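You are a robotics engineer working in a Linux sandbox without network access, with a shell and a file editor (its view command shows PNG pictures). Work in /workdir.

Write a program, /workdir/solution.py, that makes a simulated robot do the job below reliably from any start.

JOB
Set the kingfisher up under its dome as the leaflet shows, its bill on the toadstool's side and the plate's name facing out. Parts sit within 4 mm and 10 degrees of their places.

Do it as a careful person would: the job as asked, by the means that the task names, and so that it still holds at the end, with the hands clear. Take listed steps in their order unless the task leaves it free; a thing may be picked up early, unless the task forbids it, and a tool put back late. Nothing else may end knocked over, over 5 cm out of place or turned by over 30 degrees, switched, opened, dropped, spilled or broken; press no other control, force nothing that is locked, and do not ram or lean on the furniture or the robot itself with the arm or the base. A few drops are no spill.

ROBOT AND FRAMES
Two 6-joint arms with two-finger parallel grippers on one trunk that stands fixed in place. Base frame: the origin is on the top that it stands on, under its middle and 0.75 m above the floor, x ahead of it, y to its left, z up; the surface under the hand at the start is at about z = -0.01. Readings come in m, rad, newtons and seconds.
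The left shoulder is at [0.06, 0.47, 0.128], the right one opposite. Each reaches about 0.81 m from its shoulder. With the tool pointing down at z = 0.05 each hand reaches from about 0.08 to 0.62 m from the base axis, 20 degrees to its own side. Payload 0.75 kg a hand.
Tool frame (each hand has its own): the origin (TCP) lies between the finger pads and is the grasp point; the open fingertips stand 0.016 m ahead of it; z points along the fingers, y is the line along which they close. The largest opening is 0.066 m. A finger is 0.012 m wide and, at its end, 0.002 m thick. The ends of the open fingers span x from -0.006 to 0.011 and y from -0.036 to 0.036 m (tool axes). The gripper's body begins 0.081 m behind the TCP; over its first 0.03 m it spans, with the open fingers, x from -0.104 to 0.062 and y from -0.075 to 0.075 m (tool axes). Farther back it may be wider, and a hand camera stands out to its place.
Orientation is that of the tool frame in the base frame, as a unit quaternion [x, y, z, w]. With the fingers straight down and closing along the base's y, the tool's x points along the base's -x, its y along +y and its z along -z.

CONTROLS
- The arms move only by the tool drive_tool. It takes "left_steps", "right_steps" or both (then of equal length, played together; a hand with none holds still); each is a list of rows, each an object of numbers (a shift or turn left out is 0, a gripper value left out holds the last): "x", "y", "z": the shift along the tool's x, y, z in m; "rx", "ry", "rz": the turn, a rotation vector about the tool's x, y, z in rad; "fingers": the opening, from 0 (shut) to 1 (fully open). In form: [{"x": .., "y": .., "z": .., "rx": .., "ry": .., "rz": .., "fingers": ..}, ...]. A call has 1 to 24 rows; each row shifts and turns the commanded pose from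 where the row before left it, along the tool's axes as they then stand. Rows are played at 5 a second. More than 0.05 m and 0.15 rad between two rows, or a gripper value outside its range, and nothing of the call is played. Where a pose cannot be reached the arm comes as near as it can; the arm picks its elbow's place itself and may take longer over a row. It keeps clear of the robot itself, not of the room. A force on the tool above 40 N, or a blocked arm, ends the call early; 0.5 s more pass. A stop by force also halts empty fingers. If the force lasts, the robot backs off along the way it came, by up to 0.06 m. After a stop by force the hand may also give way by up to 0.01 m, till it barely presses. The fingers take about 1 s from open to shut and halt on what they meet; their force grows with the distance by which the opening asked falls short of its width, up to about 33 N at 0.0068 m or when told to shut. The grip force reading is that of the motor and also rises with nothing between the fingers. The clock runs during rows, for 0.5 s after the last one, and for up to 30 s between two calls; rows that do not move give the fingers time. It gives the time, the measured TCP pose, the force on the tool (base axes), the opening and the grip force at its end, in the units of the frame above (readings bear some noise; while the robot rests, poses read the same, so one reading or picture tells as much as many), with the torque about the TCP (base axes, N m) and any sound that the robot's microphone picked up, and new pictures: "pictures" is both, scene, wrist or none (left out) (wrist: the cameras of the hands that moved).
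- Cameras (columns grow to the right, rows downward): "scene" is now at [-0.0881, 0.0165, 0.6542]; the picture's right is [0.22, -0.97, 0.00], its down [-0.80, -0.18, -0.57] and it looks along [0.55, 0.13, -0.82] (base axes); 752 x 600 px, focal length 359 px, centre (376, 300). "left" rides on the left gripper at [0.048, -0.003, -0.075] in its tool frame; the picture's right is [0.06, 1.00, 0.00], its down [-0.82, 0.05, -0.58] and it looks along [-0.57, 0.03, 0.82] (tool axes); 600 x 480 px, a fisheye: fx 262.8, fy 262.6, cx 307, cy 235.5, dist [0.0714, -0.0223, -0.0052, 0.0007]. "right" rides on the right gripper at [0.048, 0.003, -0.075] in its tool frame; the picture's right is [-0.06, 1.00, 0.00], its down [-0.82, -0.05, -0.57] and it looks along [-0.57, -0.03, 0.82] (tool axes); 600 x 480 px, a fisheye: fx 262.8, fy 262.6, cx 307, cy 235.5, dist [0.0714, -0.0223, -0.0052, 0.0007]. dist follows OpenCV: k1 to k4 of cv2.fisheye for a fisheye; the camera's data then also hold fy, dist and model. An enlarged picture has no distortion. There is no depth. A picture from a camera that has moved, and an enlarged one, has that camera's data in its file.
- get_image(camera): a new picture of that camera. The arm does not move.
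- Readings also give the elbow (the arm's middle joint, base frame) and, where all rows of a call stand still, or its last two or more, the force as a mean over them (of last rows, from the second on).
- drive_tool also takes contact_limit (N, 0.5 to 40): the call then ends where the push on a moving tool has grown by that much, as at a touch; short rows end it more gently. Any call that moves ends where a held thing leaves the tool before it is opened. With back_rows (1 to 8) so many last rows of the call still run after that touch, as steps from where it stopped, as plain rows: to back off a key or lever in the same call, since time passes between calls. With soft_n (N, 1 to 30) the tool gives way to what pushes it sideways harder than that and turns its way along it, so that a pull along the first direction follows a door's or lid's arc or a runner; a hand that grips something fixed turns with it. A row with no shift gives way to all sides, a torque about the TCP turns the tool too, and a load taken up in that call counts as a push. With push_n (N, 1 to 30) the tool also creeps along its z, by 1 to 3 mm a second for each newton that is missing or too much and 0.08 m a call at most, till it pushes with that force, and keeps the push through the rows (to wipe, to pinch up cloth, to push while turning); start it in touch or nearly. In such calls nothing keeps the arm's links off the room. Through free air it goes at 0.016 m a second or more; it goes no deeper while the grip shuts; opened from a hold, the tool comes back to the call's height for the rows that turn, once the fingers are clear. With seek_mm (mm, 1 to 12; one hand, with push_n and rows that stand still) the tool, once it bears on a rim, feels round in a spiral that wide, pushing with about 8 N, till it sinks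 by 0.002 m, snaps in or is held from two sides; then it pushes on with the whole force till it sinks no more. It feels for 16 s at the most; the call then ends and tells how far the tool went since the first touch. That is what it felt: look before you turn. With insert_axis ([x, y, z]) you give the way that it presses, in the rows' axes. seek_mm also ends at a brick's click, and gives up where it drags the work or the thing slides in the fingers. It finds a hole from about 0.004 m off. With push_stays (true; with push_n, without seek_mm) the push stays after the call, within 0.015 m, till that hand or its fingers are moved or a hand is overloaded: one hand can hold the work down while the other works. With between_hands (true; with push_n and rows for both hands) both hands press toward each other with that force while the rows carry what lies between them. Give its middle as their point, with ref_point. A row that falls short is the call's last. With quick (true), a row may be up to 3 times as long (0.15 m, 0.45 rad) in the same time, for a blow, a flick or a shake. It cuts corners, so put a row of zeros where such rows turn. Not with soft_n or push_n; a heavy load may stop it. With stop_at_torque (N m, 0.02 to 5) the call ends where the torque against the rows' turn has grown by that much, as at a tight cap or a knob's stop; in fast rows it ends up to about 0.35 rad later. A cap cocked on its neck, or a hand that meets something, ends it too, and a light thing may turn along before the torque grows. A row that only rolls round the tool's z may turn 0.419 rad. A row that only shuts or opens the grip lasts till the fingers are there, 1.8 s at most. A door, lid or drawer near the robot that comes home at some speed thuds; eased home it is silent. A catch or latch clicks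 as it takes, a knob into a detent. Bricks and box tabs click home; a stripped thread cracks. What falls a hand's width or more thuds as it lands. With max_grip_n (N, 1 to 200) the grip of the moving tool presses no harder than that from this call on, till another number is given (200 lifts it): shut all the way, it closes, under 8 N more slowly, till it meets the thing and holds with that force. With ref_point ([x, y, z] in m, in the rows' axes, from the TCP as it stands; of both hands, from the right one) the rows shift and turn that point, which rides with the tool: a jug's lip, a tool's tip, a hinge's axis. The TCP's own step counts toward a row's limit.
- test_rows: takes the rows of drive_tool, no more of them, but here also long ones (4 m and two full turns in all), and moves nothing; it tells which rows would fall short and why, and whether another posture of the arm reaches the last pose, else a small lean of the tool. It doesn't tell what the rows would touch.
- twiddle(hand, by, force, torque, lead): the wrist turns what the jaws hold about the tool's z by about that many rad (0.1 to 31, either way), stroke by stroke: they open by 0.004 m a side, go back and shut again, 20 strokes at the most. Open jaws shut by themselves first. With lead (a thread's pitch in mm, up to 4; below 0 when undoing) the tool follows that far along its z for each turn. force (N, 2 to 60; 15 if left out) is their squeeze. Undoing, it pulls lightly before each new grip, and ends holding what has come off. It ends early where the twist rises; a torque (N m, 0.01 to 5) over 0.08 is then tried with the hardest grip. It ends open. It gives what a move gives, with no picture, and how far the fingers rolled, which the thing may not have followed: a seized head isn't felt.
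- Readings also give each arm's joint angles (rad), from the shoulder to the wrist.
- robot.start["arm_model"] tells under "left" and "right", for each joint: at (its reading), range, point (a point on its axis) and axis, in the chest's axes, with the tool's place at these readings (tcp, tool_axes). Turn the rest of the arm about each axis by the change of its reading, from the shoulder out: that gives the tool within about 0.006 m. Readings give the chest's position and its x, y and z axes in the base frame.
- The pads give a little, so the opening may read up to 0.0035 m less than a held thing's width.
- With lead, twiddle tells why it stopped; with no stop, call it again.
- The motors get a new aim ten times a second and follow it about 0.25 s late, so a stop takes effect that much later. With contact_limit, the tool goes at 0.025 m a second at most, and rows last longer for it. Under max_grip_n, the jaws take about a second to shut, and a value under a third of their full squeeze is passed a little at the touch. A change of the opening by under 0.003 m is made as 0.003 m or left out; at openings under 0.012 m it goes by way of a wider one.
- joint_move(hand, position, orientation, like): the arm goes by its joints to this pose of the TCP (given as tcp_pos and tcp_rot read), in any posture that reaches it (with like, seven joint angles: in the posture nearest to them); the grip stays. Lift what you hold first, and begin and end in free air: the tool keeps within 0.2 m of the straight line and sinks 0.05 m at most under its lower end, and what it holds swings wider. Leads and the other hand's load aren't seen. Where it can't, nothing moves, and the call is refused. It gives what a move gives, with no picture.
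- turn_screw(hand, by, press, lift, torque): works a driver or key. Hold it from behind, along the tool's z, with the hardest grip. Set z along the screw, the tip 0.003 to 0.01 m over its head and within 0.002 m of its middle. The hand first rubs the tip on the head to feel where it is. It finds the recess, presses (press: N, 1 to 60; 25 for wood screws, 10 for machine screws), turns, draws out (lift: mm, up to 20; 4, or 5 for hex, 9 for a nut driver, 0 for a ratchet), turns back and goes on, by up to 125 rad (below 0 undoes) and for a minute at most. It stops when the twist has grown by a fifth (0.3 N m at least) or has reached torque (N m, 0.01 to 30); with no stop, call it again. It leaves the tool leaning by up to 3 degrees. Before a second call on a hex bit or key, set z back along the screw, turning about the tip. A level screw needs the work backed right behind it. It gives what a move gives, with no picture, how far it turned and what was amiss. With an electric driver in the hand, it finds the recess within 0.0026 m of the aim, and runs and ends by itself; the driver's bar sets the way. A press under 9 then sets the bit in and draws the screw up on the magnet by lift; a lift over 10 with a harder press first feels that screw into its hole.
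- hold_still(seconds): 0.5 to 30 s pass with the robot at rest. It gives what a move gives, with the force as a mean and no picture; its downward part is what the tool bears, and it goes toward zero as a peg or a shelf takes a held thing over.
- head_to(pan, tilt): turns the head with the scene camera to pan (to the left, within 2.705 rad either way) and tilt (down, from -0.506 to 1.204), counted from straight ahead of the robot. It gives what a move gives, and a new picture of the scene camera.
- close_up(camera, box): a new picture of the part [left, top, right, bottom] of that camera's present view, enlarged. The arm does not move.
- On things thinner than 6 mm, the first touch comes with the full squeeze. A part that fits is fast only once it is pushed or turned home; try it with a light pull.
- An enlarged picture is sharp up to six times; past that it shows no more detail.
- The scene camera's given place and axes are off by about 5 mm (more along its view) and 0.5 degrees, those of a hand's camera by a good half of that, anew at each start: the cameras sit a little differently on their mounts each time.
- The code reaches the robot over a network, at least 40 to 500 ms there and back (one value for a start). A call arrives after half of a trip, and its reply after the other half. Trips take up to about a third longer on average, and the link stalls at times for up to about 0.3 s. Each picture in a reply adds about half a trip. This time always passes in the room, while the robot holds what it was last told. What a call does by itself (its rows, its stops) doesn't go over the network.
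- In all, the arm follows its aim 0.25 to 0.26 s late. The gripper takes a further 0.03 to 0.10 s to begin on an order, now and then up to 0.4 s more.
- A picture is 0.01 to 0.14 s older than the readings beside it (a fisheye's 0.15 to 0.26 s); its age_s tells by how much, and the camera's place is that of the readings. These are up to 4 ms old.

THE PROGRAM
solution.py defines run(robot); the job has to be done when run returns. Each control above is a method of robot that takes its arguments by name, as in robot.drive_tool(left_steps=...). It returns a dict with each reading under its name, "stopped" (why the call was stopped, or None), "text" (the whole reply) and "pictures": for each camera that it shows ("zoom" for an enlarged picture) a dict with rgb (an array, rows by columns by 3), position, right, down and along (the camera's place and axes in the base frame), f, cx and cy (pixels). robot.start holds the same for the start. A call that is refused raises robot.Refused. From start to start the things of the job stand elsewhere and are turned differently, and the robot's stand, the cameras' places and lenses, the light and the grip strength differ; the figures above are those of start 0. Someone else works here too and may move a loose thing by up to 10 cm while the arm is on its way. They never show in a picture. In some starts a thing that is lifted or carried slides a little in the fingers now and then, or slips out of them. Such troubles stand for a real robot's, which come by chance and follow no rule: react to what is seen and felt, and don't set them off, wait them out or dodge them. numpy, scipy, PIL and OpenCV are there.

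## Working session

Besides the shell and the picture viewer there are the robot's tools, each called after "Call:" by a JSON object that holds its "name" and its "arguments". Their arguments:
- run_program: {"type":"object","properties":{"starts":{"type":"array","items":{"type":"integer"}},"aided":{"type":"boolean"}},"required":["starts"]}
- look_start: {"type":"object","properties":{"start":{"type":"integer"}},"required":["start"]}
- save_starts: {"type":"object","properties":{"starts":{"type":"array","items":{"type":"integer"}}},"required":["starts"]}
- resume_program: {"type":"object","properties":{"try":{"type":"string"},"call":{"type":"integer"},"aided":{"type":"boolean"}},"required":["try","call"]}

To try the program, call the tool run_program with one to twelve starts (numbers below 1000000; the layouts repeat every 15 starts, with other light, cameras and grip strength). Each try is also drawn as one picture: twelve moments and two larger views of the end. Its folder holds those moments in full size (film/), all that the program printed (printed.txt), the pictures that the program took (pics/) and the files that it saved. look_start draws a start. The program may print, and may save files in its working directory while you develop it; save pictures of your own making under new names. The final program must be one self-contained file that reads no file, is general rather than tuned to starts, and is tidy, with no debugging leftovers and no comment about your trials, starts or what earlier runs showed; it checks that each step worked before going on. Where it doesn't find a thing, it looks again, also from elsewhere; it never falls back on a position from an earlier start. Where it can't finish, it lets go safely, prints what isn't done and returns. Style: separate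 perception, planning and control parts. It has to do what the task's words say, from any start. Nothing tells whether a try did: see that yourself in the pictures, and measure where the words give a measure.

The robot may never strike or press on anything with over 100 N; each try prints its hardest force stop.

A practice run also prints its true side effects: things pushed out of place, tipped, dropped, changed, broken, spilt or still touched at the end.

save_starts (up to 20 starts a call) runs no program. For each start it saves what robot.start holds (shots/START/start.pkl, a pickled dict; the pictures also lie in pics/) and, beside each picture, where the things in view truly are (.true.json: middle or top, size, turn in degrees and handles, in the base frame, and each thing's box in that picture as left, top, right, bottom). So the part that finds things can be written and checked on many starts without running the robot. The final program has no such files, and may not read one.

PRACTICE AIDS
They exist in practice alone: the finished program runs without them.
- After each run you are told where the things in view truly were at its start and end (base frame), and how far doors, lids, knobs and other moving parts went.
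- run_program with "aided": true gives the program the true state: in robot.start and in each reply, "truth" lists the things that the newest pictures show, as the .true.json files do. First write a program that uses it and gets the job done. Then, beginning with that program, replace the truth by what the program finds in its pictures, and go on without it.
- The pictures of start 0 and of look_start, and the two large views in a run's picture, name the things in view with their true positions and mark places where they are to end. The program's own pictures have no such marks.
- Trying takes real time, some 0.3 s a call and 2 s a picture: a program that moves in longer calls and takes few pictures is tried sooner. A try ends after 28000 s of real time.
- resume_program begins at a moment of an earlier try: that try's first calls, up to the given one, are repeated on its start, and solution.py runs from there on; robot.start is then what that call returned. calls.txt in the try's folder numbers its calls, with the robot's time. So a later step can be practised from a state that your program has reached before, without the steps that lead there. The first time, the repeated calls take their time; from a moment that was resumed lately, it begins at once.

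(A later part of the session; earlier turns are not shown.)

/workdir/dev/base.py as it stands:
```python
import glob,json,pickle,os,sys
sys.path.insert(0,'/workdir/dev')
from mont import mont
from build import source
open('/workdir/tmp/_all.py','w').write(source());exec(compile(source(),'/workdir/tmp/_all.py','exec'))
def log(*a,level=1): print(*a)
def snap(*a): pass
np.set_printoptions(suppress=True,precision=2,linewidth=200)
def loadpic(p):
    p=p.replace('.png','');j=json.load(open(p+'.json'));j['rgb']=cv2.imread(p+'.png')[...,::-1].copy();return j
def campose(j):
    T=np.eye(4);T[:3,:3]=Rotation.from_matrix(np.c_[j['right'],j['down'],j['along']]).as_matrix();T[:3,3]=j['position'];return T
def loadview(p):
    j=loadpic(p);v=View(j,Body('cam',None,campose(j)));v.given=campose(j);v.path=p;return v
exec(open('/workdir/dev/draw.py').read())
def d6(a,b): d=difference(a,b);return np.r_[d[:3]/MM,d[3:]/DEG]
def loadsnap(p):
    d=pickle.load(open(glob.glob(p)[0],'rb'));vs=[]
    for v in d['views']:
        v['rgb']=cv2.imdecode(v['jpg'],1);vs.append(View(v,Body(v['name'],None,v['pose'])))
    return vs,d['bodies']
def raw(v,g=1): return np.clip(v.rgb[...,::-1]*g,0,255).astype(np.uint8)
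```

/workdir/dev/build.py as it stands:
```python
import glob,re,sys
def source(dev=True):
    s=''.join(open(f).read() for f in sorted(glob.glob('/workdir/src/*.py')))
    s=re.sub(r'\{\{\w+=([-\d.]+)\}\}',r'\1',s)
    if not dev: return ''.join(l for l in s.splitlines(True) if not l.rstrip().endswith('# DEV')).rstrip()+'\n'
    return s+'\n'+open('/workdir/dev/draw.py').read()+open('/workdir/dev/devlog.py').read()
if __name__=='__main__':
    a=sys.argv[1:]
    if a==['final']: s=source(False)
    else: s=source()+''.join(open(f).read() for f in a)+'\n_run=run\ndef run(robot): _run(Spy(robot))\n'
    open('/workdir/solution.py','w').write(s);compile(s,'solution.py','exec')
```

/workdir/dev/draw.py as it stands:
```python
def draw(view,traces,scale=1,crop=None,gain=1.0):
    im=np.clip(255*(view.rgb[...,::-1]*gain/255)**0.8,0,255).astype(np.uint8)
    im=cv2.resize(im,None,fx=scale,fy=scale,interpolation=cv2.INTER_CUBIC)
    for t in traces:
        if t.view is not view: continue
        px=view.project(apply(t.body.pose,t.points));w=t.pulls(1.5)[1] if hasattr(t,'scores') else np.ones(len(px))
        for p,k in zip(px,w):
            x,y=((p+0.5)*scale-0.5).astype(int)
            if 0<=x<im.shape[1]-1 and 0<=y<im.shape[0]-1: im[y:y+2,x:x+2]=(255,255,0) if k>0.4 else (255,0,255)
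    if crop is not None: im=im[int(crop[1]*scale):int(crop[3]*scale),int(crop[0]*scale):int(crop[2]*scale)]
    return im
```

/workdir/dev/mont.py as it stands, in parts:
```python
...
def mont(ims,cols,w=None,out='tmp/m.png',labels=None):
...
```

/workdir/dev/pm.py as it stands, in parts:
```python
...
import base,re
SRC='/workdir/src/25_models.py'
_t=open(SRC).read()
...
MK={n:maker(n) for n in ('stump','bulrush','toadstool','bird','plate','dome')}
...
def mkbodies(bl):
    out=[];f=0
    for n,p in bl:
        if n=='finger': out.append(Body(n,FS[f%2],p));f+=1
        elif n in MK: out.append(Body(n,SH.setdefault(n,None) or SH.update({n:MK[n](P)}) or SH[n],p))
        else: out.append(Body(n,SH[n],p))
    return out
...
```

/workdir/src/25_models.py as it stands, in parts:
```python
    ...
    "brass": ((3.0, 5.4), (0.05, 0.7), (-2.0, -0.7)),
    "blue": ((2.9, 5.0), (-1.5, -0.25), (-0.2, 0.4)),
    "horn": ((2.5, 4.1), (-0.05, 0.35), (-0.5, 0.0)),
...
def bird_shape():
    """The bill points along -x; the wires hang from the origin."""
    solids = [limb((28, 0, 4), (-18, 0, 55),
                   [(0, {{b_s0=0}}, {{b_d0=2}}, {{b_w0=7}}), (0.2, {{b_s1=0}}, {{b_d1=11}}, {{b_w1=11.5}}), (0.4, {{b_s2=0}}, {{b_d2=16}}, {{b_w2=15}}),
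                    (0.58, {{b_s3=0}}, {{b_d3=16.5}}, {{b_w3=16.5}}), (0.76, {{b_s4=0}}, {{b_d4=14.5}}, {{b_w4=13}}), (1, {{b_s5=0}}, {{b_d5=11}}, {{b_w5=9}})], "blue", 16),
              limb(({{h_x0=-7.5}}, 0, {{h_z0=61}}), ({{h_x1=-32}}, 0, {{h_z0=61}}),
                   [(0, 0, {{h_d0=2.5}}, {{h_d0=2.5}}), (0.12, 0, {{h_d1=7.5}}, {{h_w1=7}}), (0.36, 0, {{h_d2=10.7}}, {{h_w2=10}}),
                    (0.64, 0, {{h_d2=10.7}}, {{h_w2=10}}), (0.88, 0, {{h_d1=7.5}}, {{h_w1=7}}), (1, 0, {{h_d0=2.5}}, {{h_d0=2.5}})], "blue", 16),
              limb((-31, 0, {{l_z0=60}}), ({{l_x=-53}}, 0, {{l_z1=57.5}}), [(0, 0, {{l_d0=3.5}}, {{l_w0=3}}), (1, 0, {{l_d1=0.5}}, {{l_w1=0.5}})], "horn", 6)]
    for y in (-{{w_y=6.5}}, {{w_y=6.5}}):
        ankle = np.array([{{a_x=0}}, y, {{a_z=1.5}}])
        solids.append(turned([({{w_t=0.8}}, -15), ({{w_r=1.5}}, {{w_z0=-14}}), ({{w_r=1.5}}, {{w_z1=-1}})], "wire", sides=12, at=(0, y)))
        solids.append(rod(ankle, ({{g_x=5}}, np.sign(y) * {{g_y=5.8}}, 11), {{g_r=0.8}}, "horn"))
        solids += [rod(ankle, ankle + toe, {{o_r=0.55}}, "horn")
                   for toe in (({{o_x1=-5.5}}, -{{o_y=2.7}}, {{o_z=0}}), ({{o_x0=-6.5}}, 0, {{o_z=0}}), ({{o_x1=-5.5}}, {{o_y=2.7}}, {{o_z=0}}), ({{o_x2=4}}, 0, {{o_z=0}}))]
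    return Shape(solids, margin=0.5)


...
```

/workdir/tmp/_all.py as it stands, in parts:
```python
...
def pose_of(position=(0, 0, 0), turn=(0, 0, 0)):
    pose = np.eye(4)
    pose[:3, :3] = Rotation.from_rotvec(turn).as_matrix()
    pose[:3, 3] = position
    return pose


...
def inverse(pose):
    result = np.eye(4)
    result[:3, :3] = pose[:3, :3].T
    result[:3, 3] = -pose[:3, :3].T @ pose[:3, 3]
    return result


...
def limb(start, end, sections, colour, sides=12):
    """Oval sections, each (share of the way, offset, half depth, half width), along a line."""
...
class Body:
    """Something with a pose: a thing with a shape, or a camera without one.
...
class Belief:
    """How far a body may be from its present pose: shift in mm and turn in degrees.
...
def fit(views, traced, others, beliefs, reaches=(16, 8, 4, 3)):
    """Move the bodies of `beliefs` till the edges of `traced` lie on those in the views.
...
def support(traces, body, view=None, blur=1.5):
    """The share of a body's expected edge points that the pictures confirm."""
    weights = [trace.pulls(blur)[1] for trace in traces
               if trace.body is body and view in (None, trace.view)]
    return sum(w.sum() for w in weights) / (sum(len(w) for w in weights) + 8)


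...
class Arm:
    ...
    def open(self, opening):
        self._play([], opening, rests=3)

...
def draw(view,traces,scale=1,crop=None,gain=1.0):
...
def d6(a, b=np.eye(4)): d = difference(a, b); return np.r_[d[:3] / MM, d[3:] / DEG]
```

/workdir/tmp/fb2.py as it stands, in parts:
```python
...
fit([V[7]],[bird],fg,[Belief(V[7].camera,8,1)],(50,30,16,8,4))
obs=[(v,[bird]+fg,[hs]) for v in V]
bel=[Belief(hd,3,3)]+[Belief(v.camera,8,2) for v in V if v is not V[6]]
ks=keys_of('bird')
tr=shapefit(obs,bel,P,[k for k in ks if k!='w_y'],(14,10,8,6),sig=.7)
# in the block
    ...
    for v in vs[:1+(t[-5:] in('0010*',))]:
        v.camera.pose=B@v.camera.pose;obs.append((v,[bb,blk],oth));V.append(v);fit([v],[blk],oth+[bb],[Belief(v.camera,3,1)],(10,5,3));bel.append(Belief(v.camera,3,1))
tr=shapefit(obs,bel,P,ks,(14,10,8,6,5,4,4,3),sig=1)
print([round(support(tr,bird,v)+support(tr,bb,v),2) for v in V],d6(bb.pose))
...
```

View /workdir/tmp/m.png

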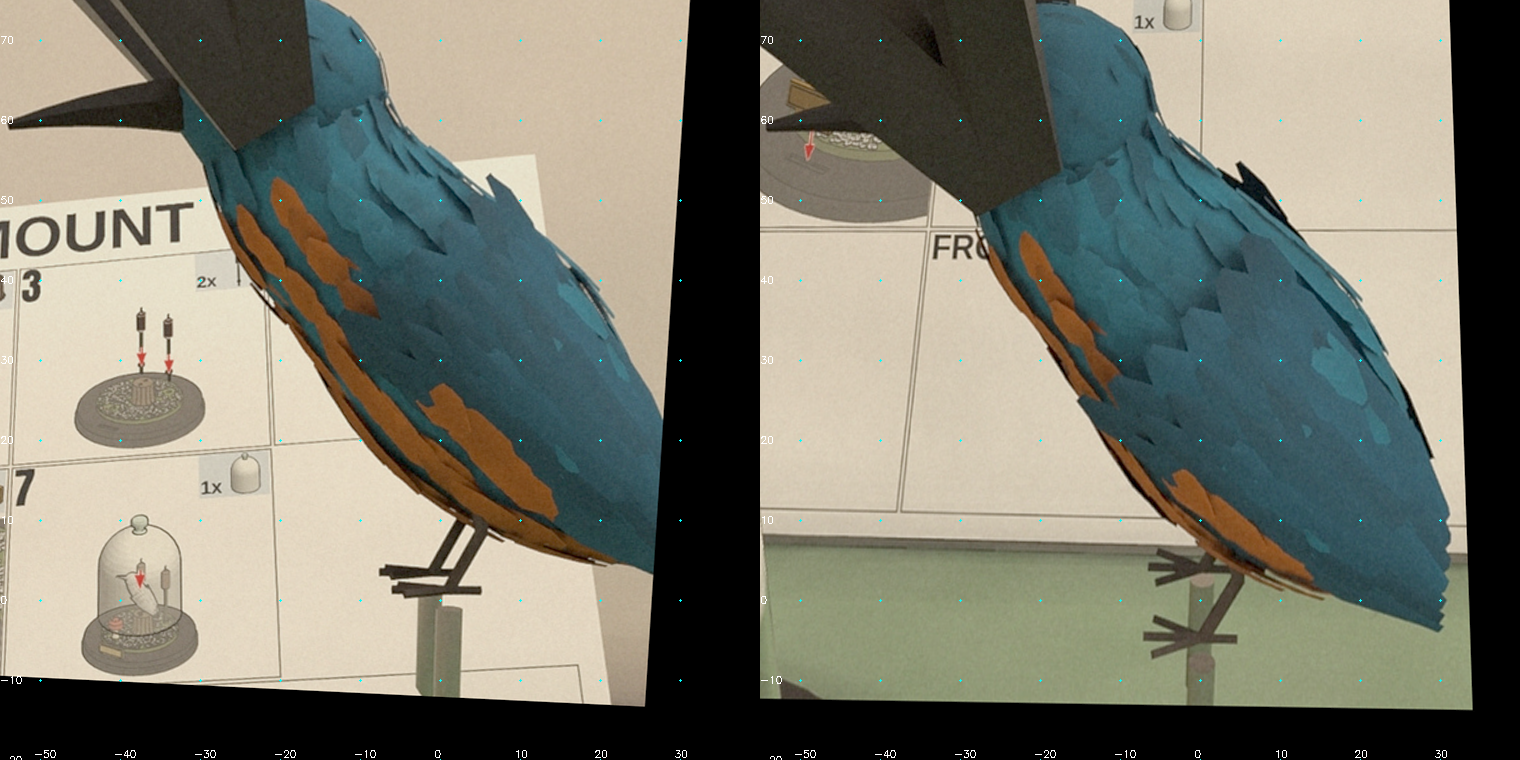

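```bash
cd /workdir; sed -i 's/def d6(a,b):/def d6(a,b=np.eye(4)):/' dev/base.py; sed -i "s/if k!='w_y'\]/if k not in('w_y','o_y','g_y','w_z1')]/; s/tr=shapefit(obs,bel,P,ks,(14,10,8,6,5,4,4,3),sig=1)/tr=shapefit(obs,bel,P,[k for k in ks if k not in('w_y','o_y','g_y','w_z1')],(14,10,8,6,5),sig=1);tr=shapefit(obs,bel,P,ks,(4,4,3,3),sig=1)/" tmp/fb2.py; python3 tmp/fb2.py | tail -2
```

```text
b_s0=-0.07, b_d0=3.01, b_w0=6.82, b_s1=0.75, b_d1=9.86, b_w1=11.73, b_s2=0.49, b_d2=12.97, b_w2=14.69, b_s3=-1.04, b_d3=15.32, b_w3=16.46, b_s4=-1.16, b_d4=13.17, b_w4=11.16?, b_s5=-0.99, b_d5=9.69, b_w5=10.77, h_x0=-7.69, h_z0=59.57, h_x1=-31.33, h_d0=4.08, h_d1=8.83, h_w1=6.84, h_d2=12.05, h_w2=11.39, l_z0=59.58, l_x=-52.33, l_z1=56.80, l_d0=3.71, l_w0=3.56?, l_d1=0.58, l_w1=0.38?, w_y=6.41, a_x=0.11, a_z=1.04, w_t=1.14, w_r=1.56, w_z0=-13.82?, w_z1=-1.02, g_x=5.66, g_y=4.66, g_r=0.73, o_x1=-5.80, o_y=3.17, o_z=0.14, o_x0=-6.66, o_x2=3.92, o_r=0.56
[np.float64(0.61), np.float64(0.56), np.float64(0.67), np.float64(0.67), np.float64(0.57), np.float64(0.62), 0.0, np.float64(0.02), 0.0, 0.0, 0.0, 0.0, 0.0, np.float64(0.27)] [-0.54 -0.16  0.27  0.04 -4.07  0.05]
```

View /workdir/tmp/m.png

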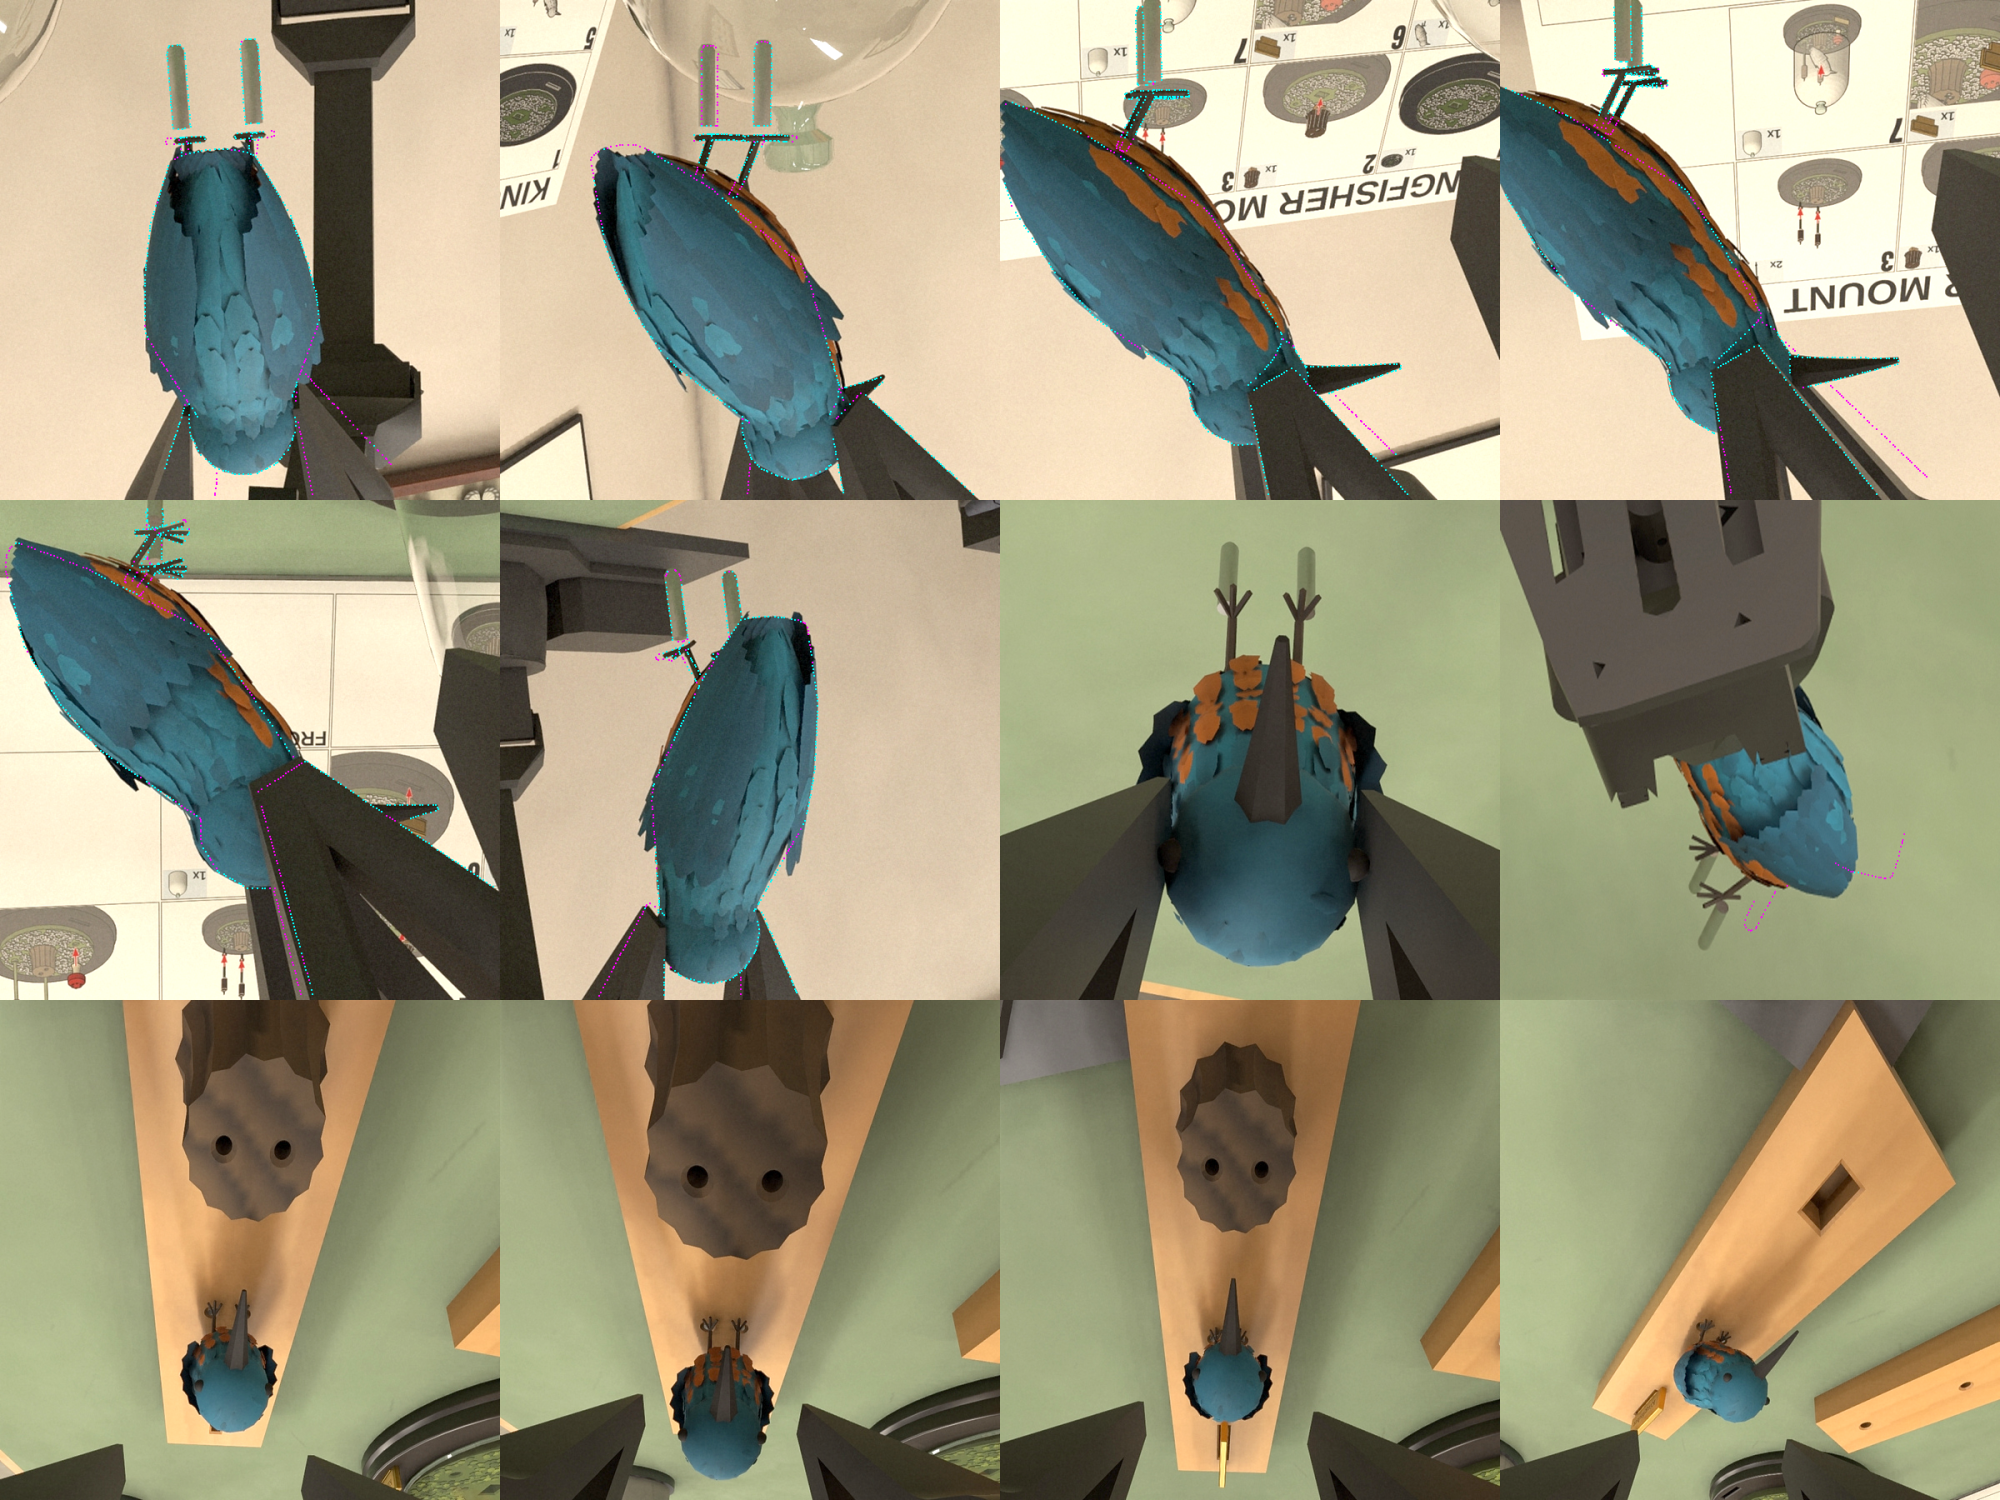

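```bash
cd /workdir; python3 - <<'E'
s=open('src/25_models.py').read()
a=s.index('    solids = [limb((28');b=s.index('              limb((-31')
s=s[:a]+'''    tail, nape = (28, 0, 4), (-18, 0, 55)
    solids = [limb(tail, nape, [(0.02, {{b_s0=0}}, {{b_d0=3}}, {{b_w0=6.8}}), (0.2, {{b_s1=0.7}}, {{b_d1=10}}, {{b_w1=11.7}}), (0.42, {{b_s2=0.5}}, {{b_d2=13.5}}, {{b_w2=15}}),
                                (0.68, {{b_s3=0}}, {{b_d3=13.5}}, {{b_w3=16.3}})], "blue", 16),
              limb(tail, nape, [(0.6, {{b_s4=0}}, {{b_d4=14}}, {{b_w4=13.5}}), (0.8, {{b_s6=-1}}, {{b_d6=12.5}}, {{b_w6=12}}), (1, {{b_s5=-1}}, {{b_d5=10.5}}, {{b_w5=10}})], "blue", 16),
              limb(tail, nape, [(0.12, {{c_s0=-6}}, 2, 3), (0.36, {{c_s1=-7}}, {{c_d1=9}}, {{c_w1=10}}), (0.56, {{c_s2=-7}}, {{c_d2=10}}, {{c_w2=11}}), (0.95, {{c_s3=-9}}, 4, 5)], "rust", 16),
              limb(({{h_x0=-7.7}}, 0, {{h_z0=60}}), ({{h_x1=-31.5}}, 0, {{h_z0=60}}),
                   [(0, 0, {{h_d0=3}}, {{h_d0=3}}), (0.12, 0, {{h_d1=8.3}}, {{h_w1=7.7}}), (0.36, 0, {{h_d2=11.5}}, {{h_w2=10.7}}),
                    (0.64, 0, {{h_d2=11.5}}, {{h_w2=10.7}}), (0.88, 0, {{h_d1=8.3}}, {{h_w1=7.7}}), (1, 0, {{h_d0=3}}, {{h_d0=3}})], "blue", 16),
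'''+s[b:]
s=s.replace('"blue": ((2.9, 5.0), (-1.5, -0.25), (-0.2, 0.4)),','"blue": ((2.4, 5.0), (-1.9, -0.2), (-0.2, 0.4)),\n    "rust": ((3.2, 4.9), (0.3, 1.0), (-1.3, -0.4)),').replace('o_y=3.2','o_y=2.5').replace('g_y=4.7','g_y=5.5')
open('src/25_models.py','w').write(s)
s=open('tmp/fb2.py').read()
s=s.replace("obs.append((v,[bb,blk],oth))","oth_=oth;oth=[o for o in oth_ if o.name!=v.camera.name];obs.append((v,[bb,blk],oth))").replace("bel.append(Belief(v.camera,3,1))\n","bel.append(Belief(v.camera,3,1));oth=oth_\n")
s=s.replace("obs=[(v,[bird]+fg,[hs]) for v in V]","obs=[(v,[bird],fg+([hs] if v is V[7] else [])) for v in V[:7]]")
open('tmp/fb2.py','w').write(s)
E
python3 tmp/fb2.py | tail -2 | sed 's/np.float64//g'
```

```text
b_s0=-1.07, b_d0=3.82, b_w0=7.06, b_s1=-0.48, b_d1=10.34, b_w1=11.27, b_s2=-1.38, b_d2=14.62, b_w2=14.60, b_s3=-1.95, b_d3=15.55, b_w3=17.18, b_s4=-2.16?, b_d4=15.02?, b_w4=14.43, b_s6=-2.32?, b_d6=10.43?, b_w6=12.90, b_s5=-1.01, b_d5=9.54, b_w5=10.42, c_s0=-8.24, c_s1=-8.36?, c_d1=9.90?, c_w1=11.08, c_s2=-8.77?, c_d2=9.51?, c_w2=12.94, c_s3=-10.34, h_x0=-7.45, h_z0=58.62, h_x1=-30.63, h_d0=4.39, h_d1=8.27, h_w1=8.05, h_d2=11.50, h_w2=11.13, l_z0=58.21, l_x=-51.24, l_z1=55.74, l_d0=3.42, l_w0=3.50, l_d1=0.60, l_w1=0.56, w_y=6.28, a_x=0.18, a_z=0.80, w_t=1.17, w_r=1.55, w_z0=-13.50?, w_z1=-1.24, g_x=5.94, g_y=5.23, g_r=0.73, o_x1=-5.40, o_y=2.46, o_z=0.09, o_x0=-6.56, o_x2=3.81, o_r=0.55
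[(0.65), (0.62), (0.69), (0.76), (0.67), (0.61), (0.53), 0.0, (0.53), (0.56), (0.5), (0.63), (0.5), (0.31)] [-0.84  0.67  1.56  0.52 -5.6   0.06]
```

View /workdir/tmp/m.png

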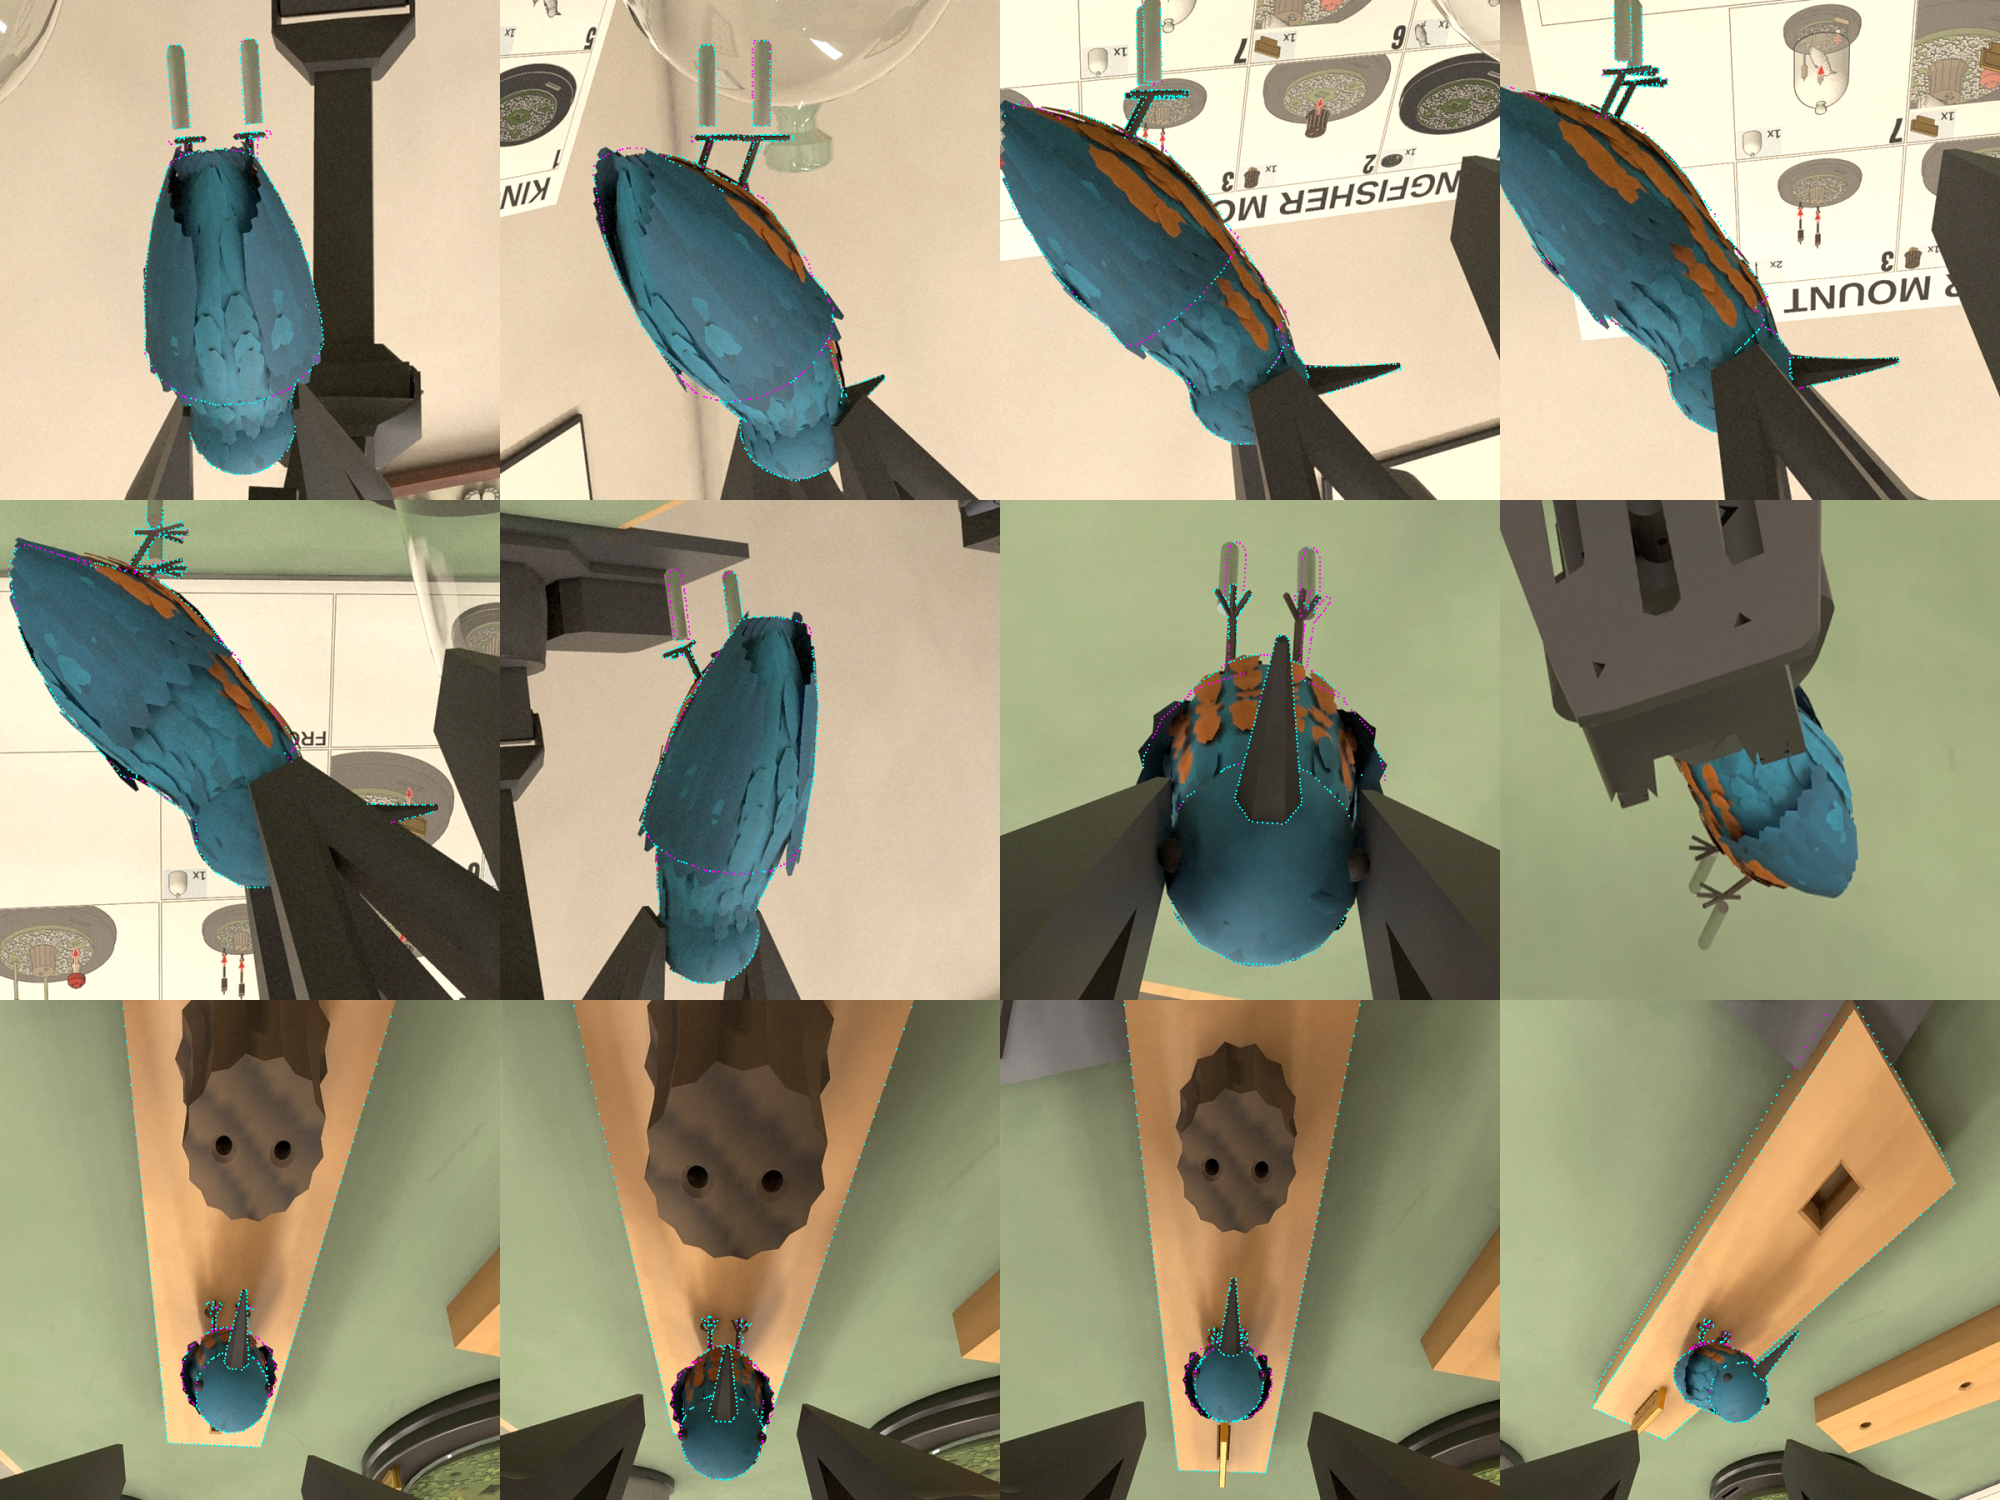

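```bash
cd /workdir; cat > tmp/fb3.py <<'E'
import sys;sys.path.insert(0,'dev')
from pm import *
ims=[]
for t in ('008_start0/snap/0119*','007_start0/snap/0119*'):
  vs,b=loadsnap(f'runs/{t}.pkl');v=vs[0];B=inverse(dict(b)['left']);oth=[o for o in mkbodies([(n,B@p) for n,p in b]) if o.name=='finger'];v.camera.pose=B@v.camera.pose
  rng=np.random.default_rng(0);res=[]
  for k in range(25):
    bird=Body('bird',MK['bird'](P),B@dict(b)['bird']@pose_of((-.02,0,.058))@pose_of(rng.normal(0,.001,3),rng.normal(0,.04,3))@pose_of((.02,0,-.058)))
    tr=fit([v],[bird],oth,[Belief(bird,5,5,pose_of((-.02,0,.058)))],(30,16,8,4,3));res.append((support(tr,bird),bird.pose,draw(v,tr,gain=1.3)))
  res.sort(key=lambda r:-r[0])
  for r in res[:5]+res[10:12]: print(round(r[0],3),d6(r[1]@pose_of((-.02,0,.058),(0,np.pi,0))))
  ims+=[res[0][2],res[12][2]]
mont(ims,4,500)
E
python3 tmp/fb3.py
```

```text
0.536 [-0.02  0.01 12.96 -0.47 29.21  0.27]
0.536 [-0.02  0.   12.94 -0.47 29.2   0.28]
0.535 [-0.01  0.   12.93 -0.48 29.21  0.28]
0.533 [-0.02  0.01 12.95 -0.47 29.21  0.27]
0.533 [-0.03  0.01 12.97 -0.47 29.21  0.26]
0.529 [-0.02  0.01 12.95 -0.47 29.22  0.27]
0.528 [-0.01 -0.   12.92 -0.48 29.21  0.28]
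0.534 [ 1.87 -0.11 10.21  0.72 19.1  -1.33]
0.527 [ 1.82 -0.11 10.26  0.73 19.01 -1.31]
0.525 [ 1.63 -0.08 10.5   1.07 18.36 -1.39]
0.515 [ 1.23 -0.13 11.    4.51 16.98 -1.53]
0.514 [ 0.76 -0.08 11.53  2.11 15.36 -1.31]
0.503 [ 1.2  -0.14 11.05  3.95 16.94 -1.45]
0.498 [ 1.04 -0.13 11.24  4.21 16.35 -1.45]
```

View /workdir/tmp/m.png

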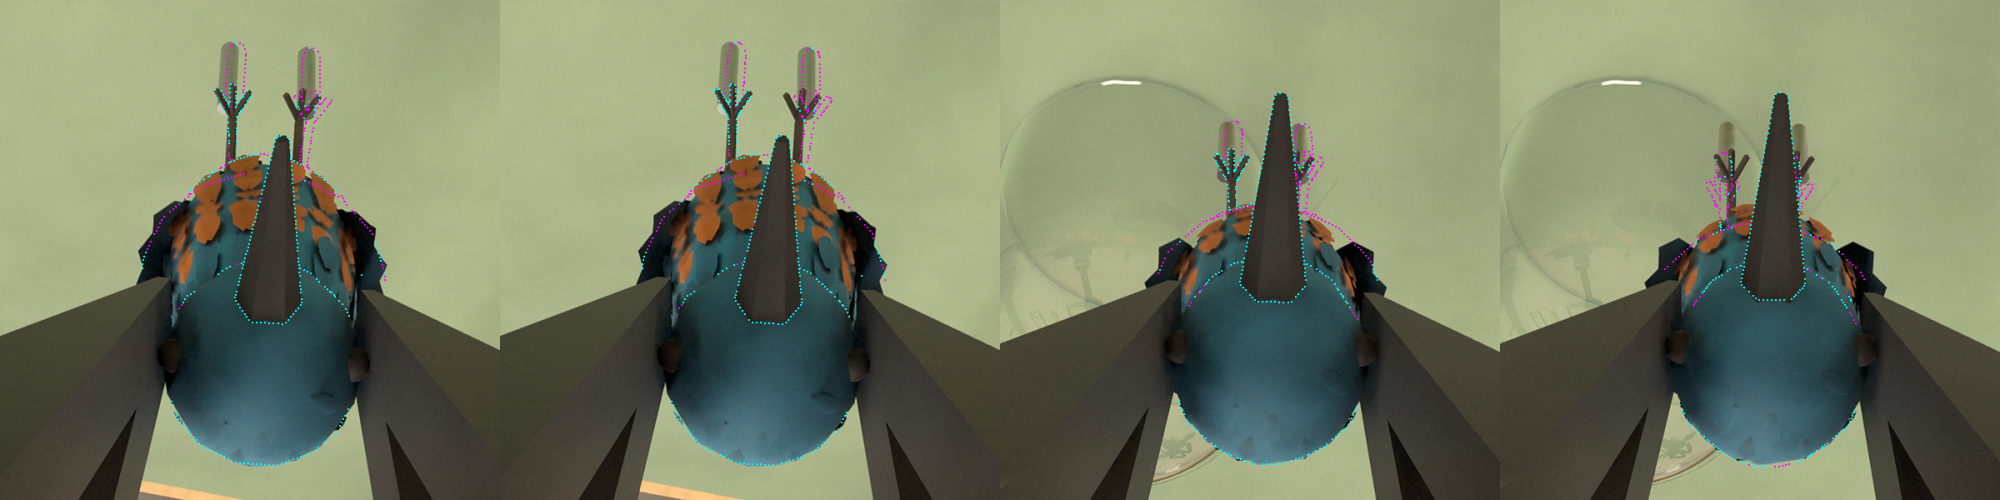

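```bash
cd /workdir; python3 - <<'E'
import re
s=open('src/25_models.py').read()
s=re.sub(r'for y in \(-\{\{w_y=[\d.]+\}\}, \{\{w_y=[\d.]+\}\}\):','for side in (-1, 1):',s)
s=s.replace('}}, y, {{a_z','}}, side * {{a_y=5.4}}, {{a_z').replace('"wire", sides=12, at=(0, y)','"wire", sides=12, at=(0, side * {{w_y=6.5}})').replace('np.sign(y) *','side *')
open('src/25_models.py','w').write(s)
E
python3 tmp/fb2.py | tail -2 | sed 's/np.float64//g'; python3 tmp/fb3.py
```

```text
b_s0=-1.14, b_d0=3.73, b_w0=7.00, b_s1=-0.61, b_d1=10.42, b_w1=11.22, b_s2=-1.29, b_d2=14.32, b_w2=14.63, b_s3=-1.80, b_d3=15.37, b_w3=17.16, b_s4=-2.78, b_d4=15.43, b_w4=13.52, b_s6=-2.93?, b_d6=9.77?, b_w6=12.82, b_s5=-0.49, b_d5=8.98, b_w5=10.48, c_s0=-8.23, c_s1=-9.46?, c_d1=8.79?, c_w1=11.01, c_s2=-8.97?, c_d2=9.37?, c_w2=11.86, c_s3=-10.43, h_x0=-7.42, h_z0=57.71, h_x1=-30.67, h_d0=3.63, h_d1=9.00, h_w1=8.56, h_d2=12.37, h_w2=11.26, l_z0=58.27, l_x=-50.82, l_z1=55.71, l_d0=3.48, l_w0=3.48, l_d1=0.66, l_w1=0.56, a_x=0.14, a_y=5.41, a_z=0.79, w_t=1.12, w_r=1.52, w_z0=-14.09, w_z1=-1.16, w_y=6.44, g_x=5.73, g_y=5.47, g_r=0.76, o_x1=-5.41, o_y=2.48, o_z=0.10, o_x0=-6.57, o_x2=3.76, o_r=0.52
[(0.71), (0.65), (0.69), (0.76), (0.72), (0.67), (0.64), 0.0, (0.5), (0.53), (0.53), (0.63), (0.52), (0.27)] [-0.95  0.02  1.92 -0.   -5.68  0.04]
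0.65 [ 0.33  0.   12.43  0.35 28.98  0.07]
0.649 [ 0.34  0.   12.43  0.35 28.97  0.08]
0.649 [ 0.33  0.   12.43  0.35 28.98  0.08]
0.649 [ 0.34 -0.   12.41  0.34 28.97  0.08]
0.649 [ 0.34  0.   12.43  0.35 28.98  0.07]
0.649 [ 0.34  0.   12.42  0.35 28.97  0.07]
0.649 [ 0.33  0.   12.43  0.35 28.98  0.07]
0.641 [ 2.31 -0.12  9.47  1.54 18.86 -1.44]
0.636 [ 2.3  -0.11  9.49  1.55 18.85 -1.46]
0.636 [ 2.31 -0.12  9.47  1.54 18.85 -1.44]
0.634 [ 2.31 -0.11  9.49  1.55 18.85 -1.45]
0.606 [ 2.28 -0.12  9.52  1.54 18.8  -1.43]
0.511 [ 1.37 -0.1  10.68  1.62 16.1  -1.33]
0.51 [ 1.35 -0.09 10.72  1.63 15.99 -1.34]
```

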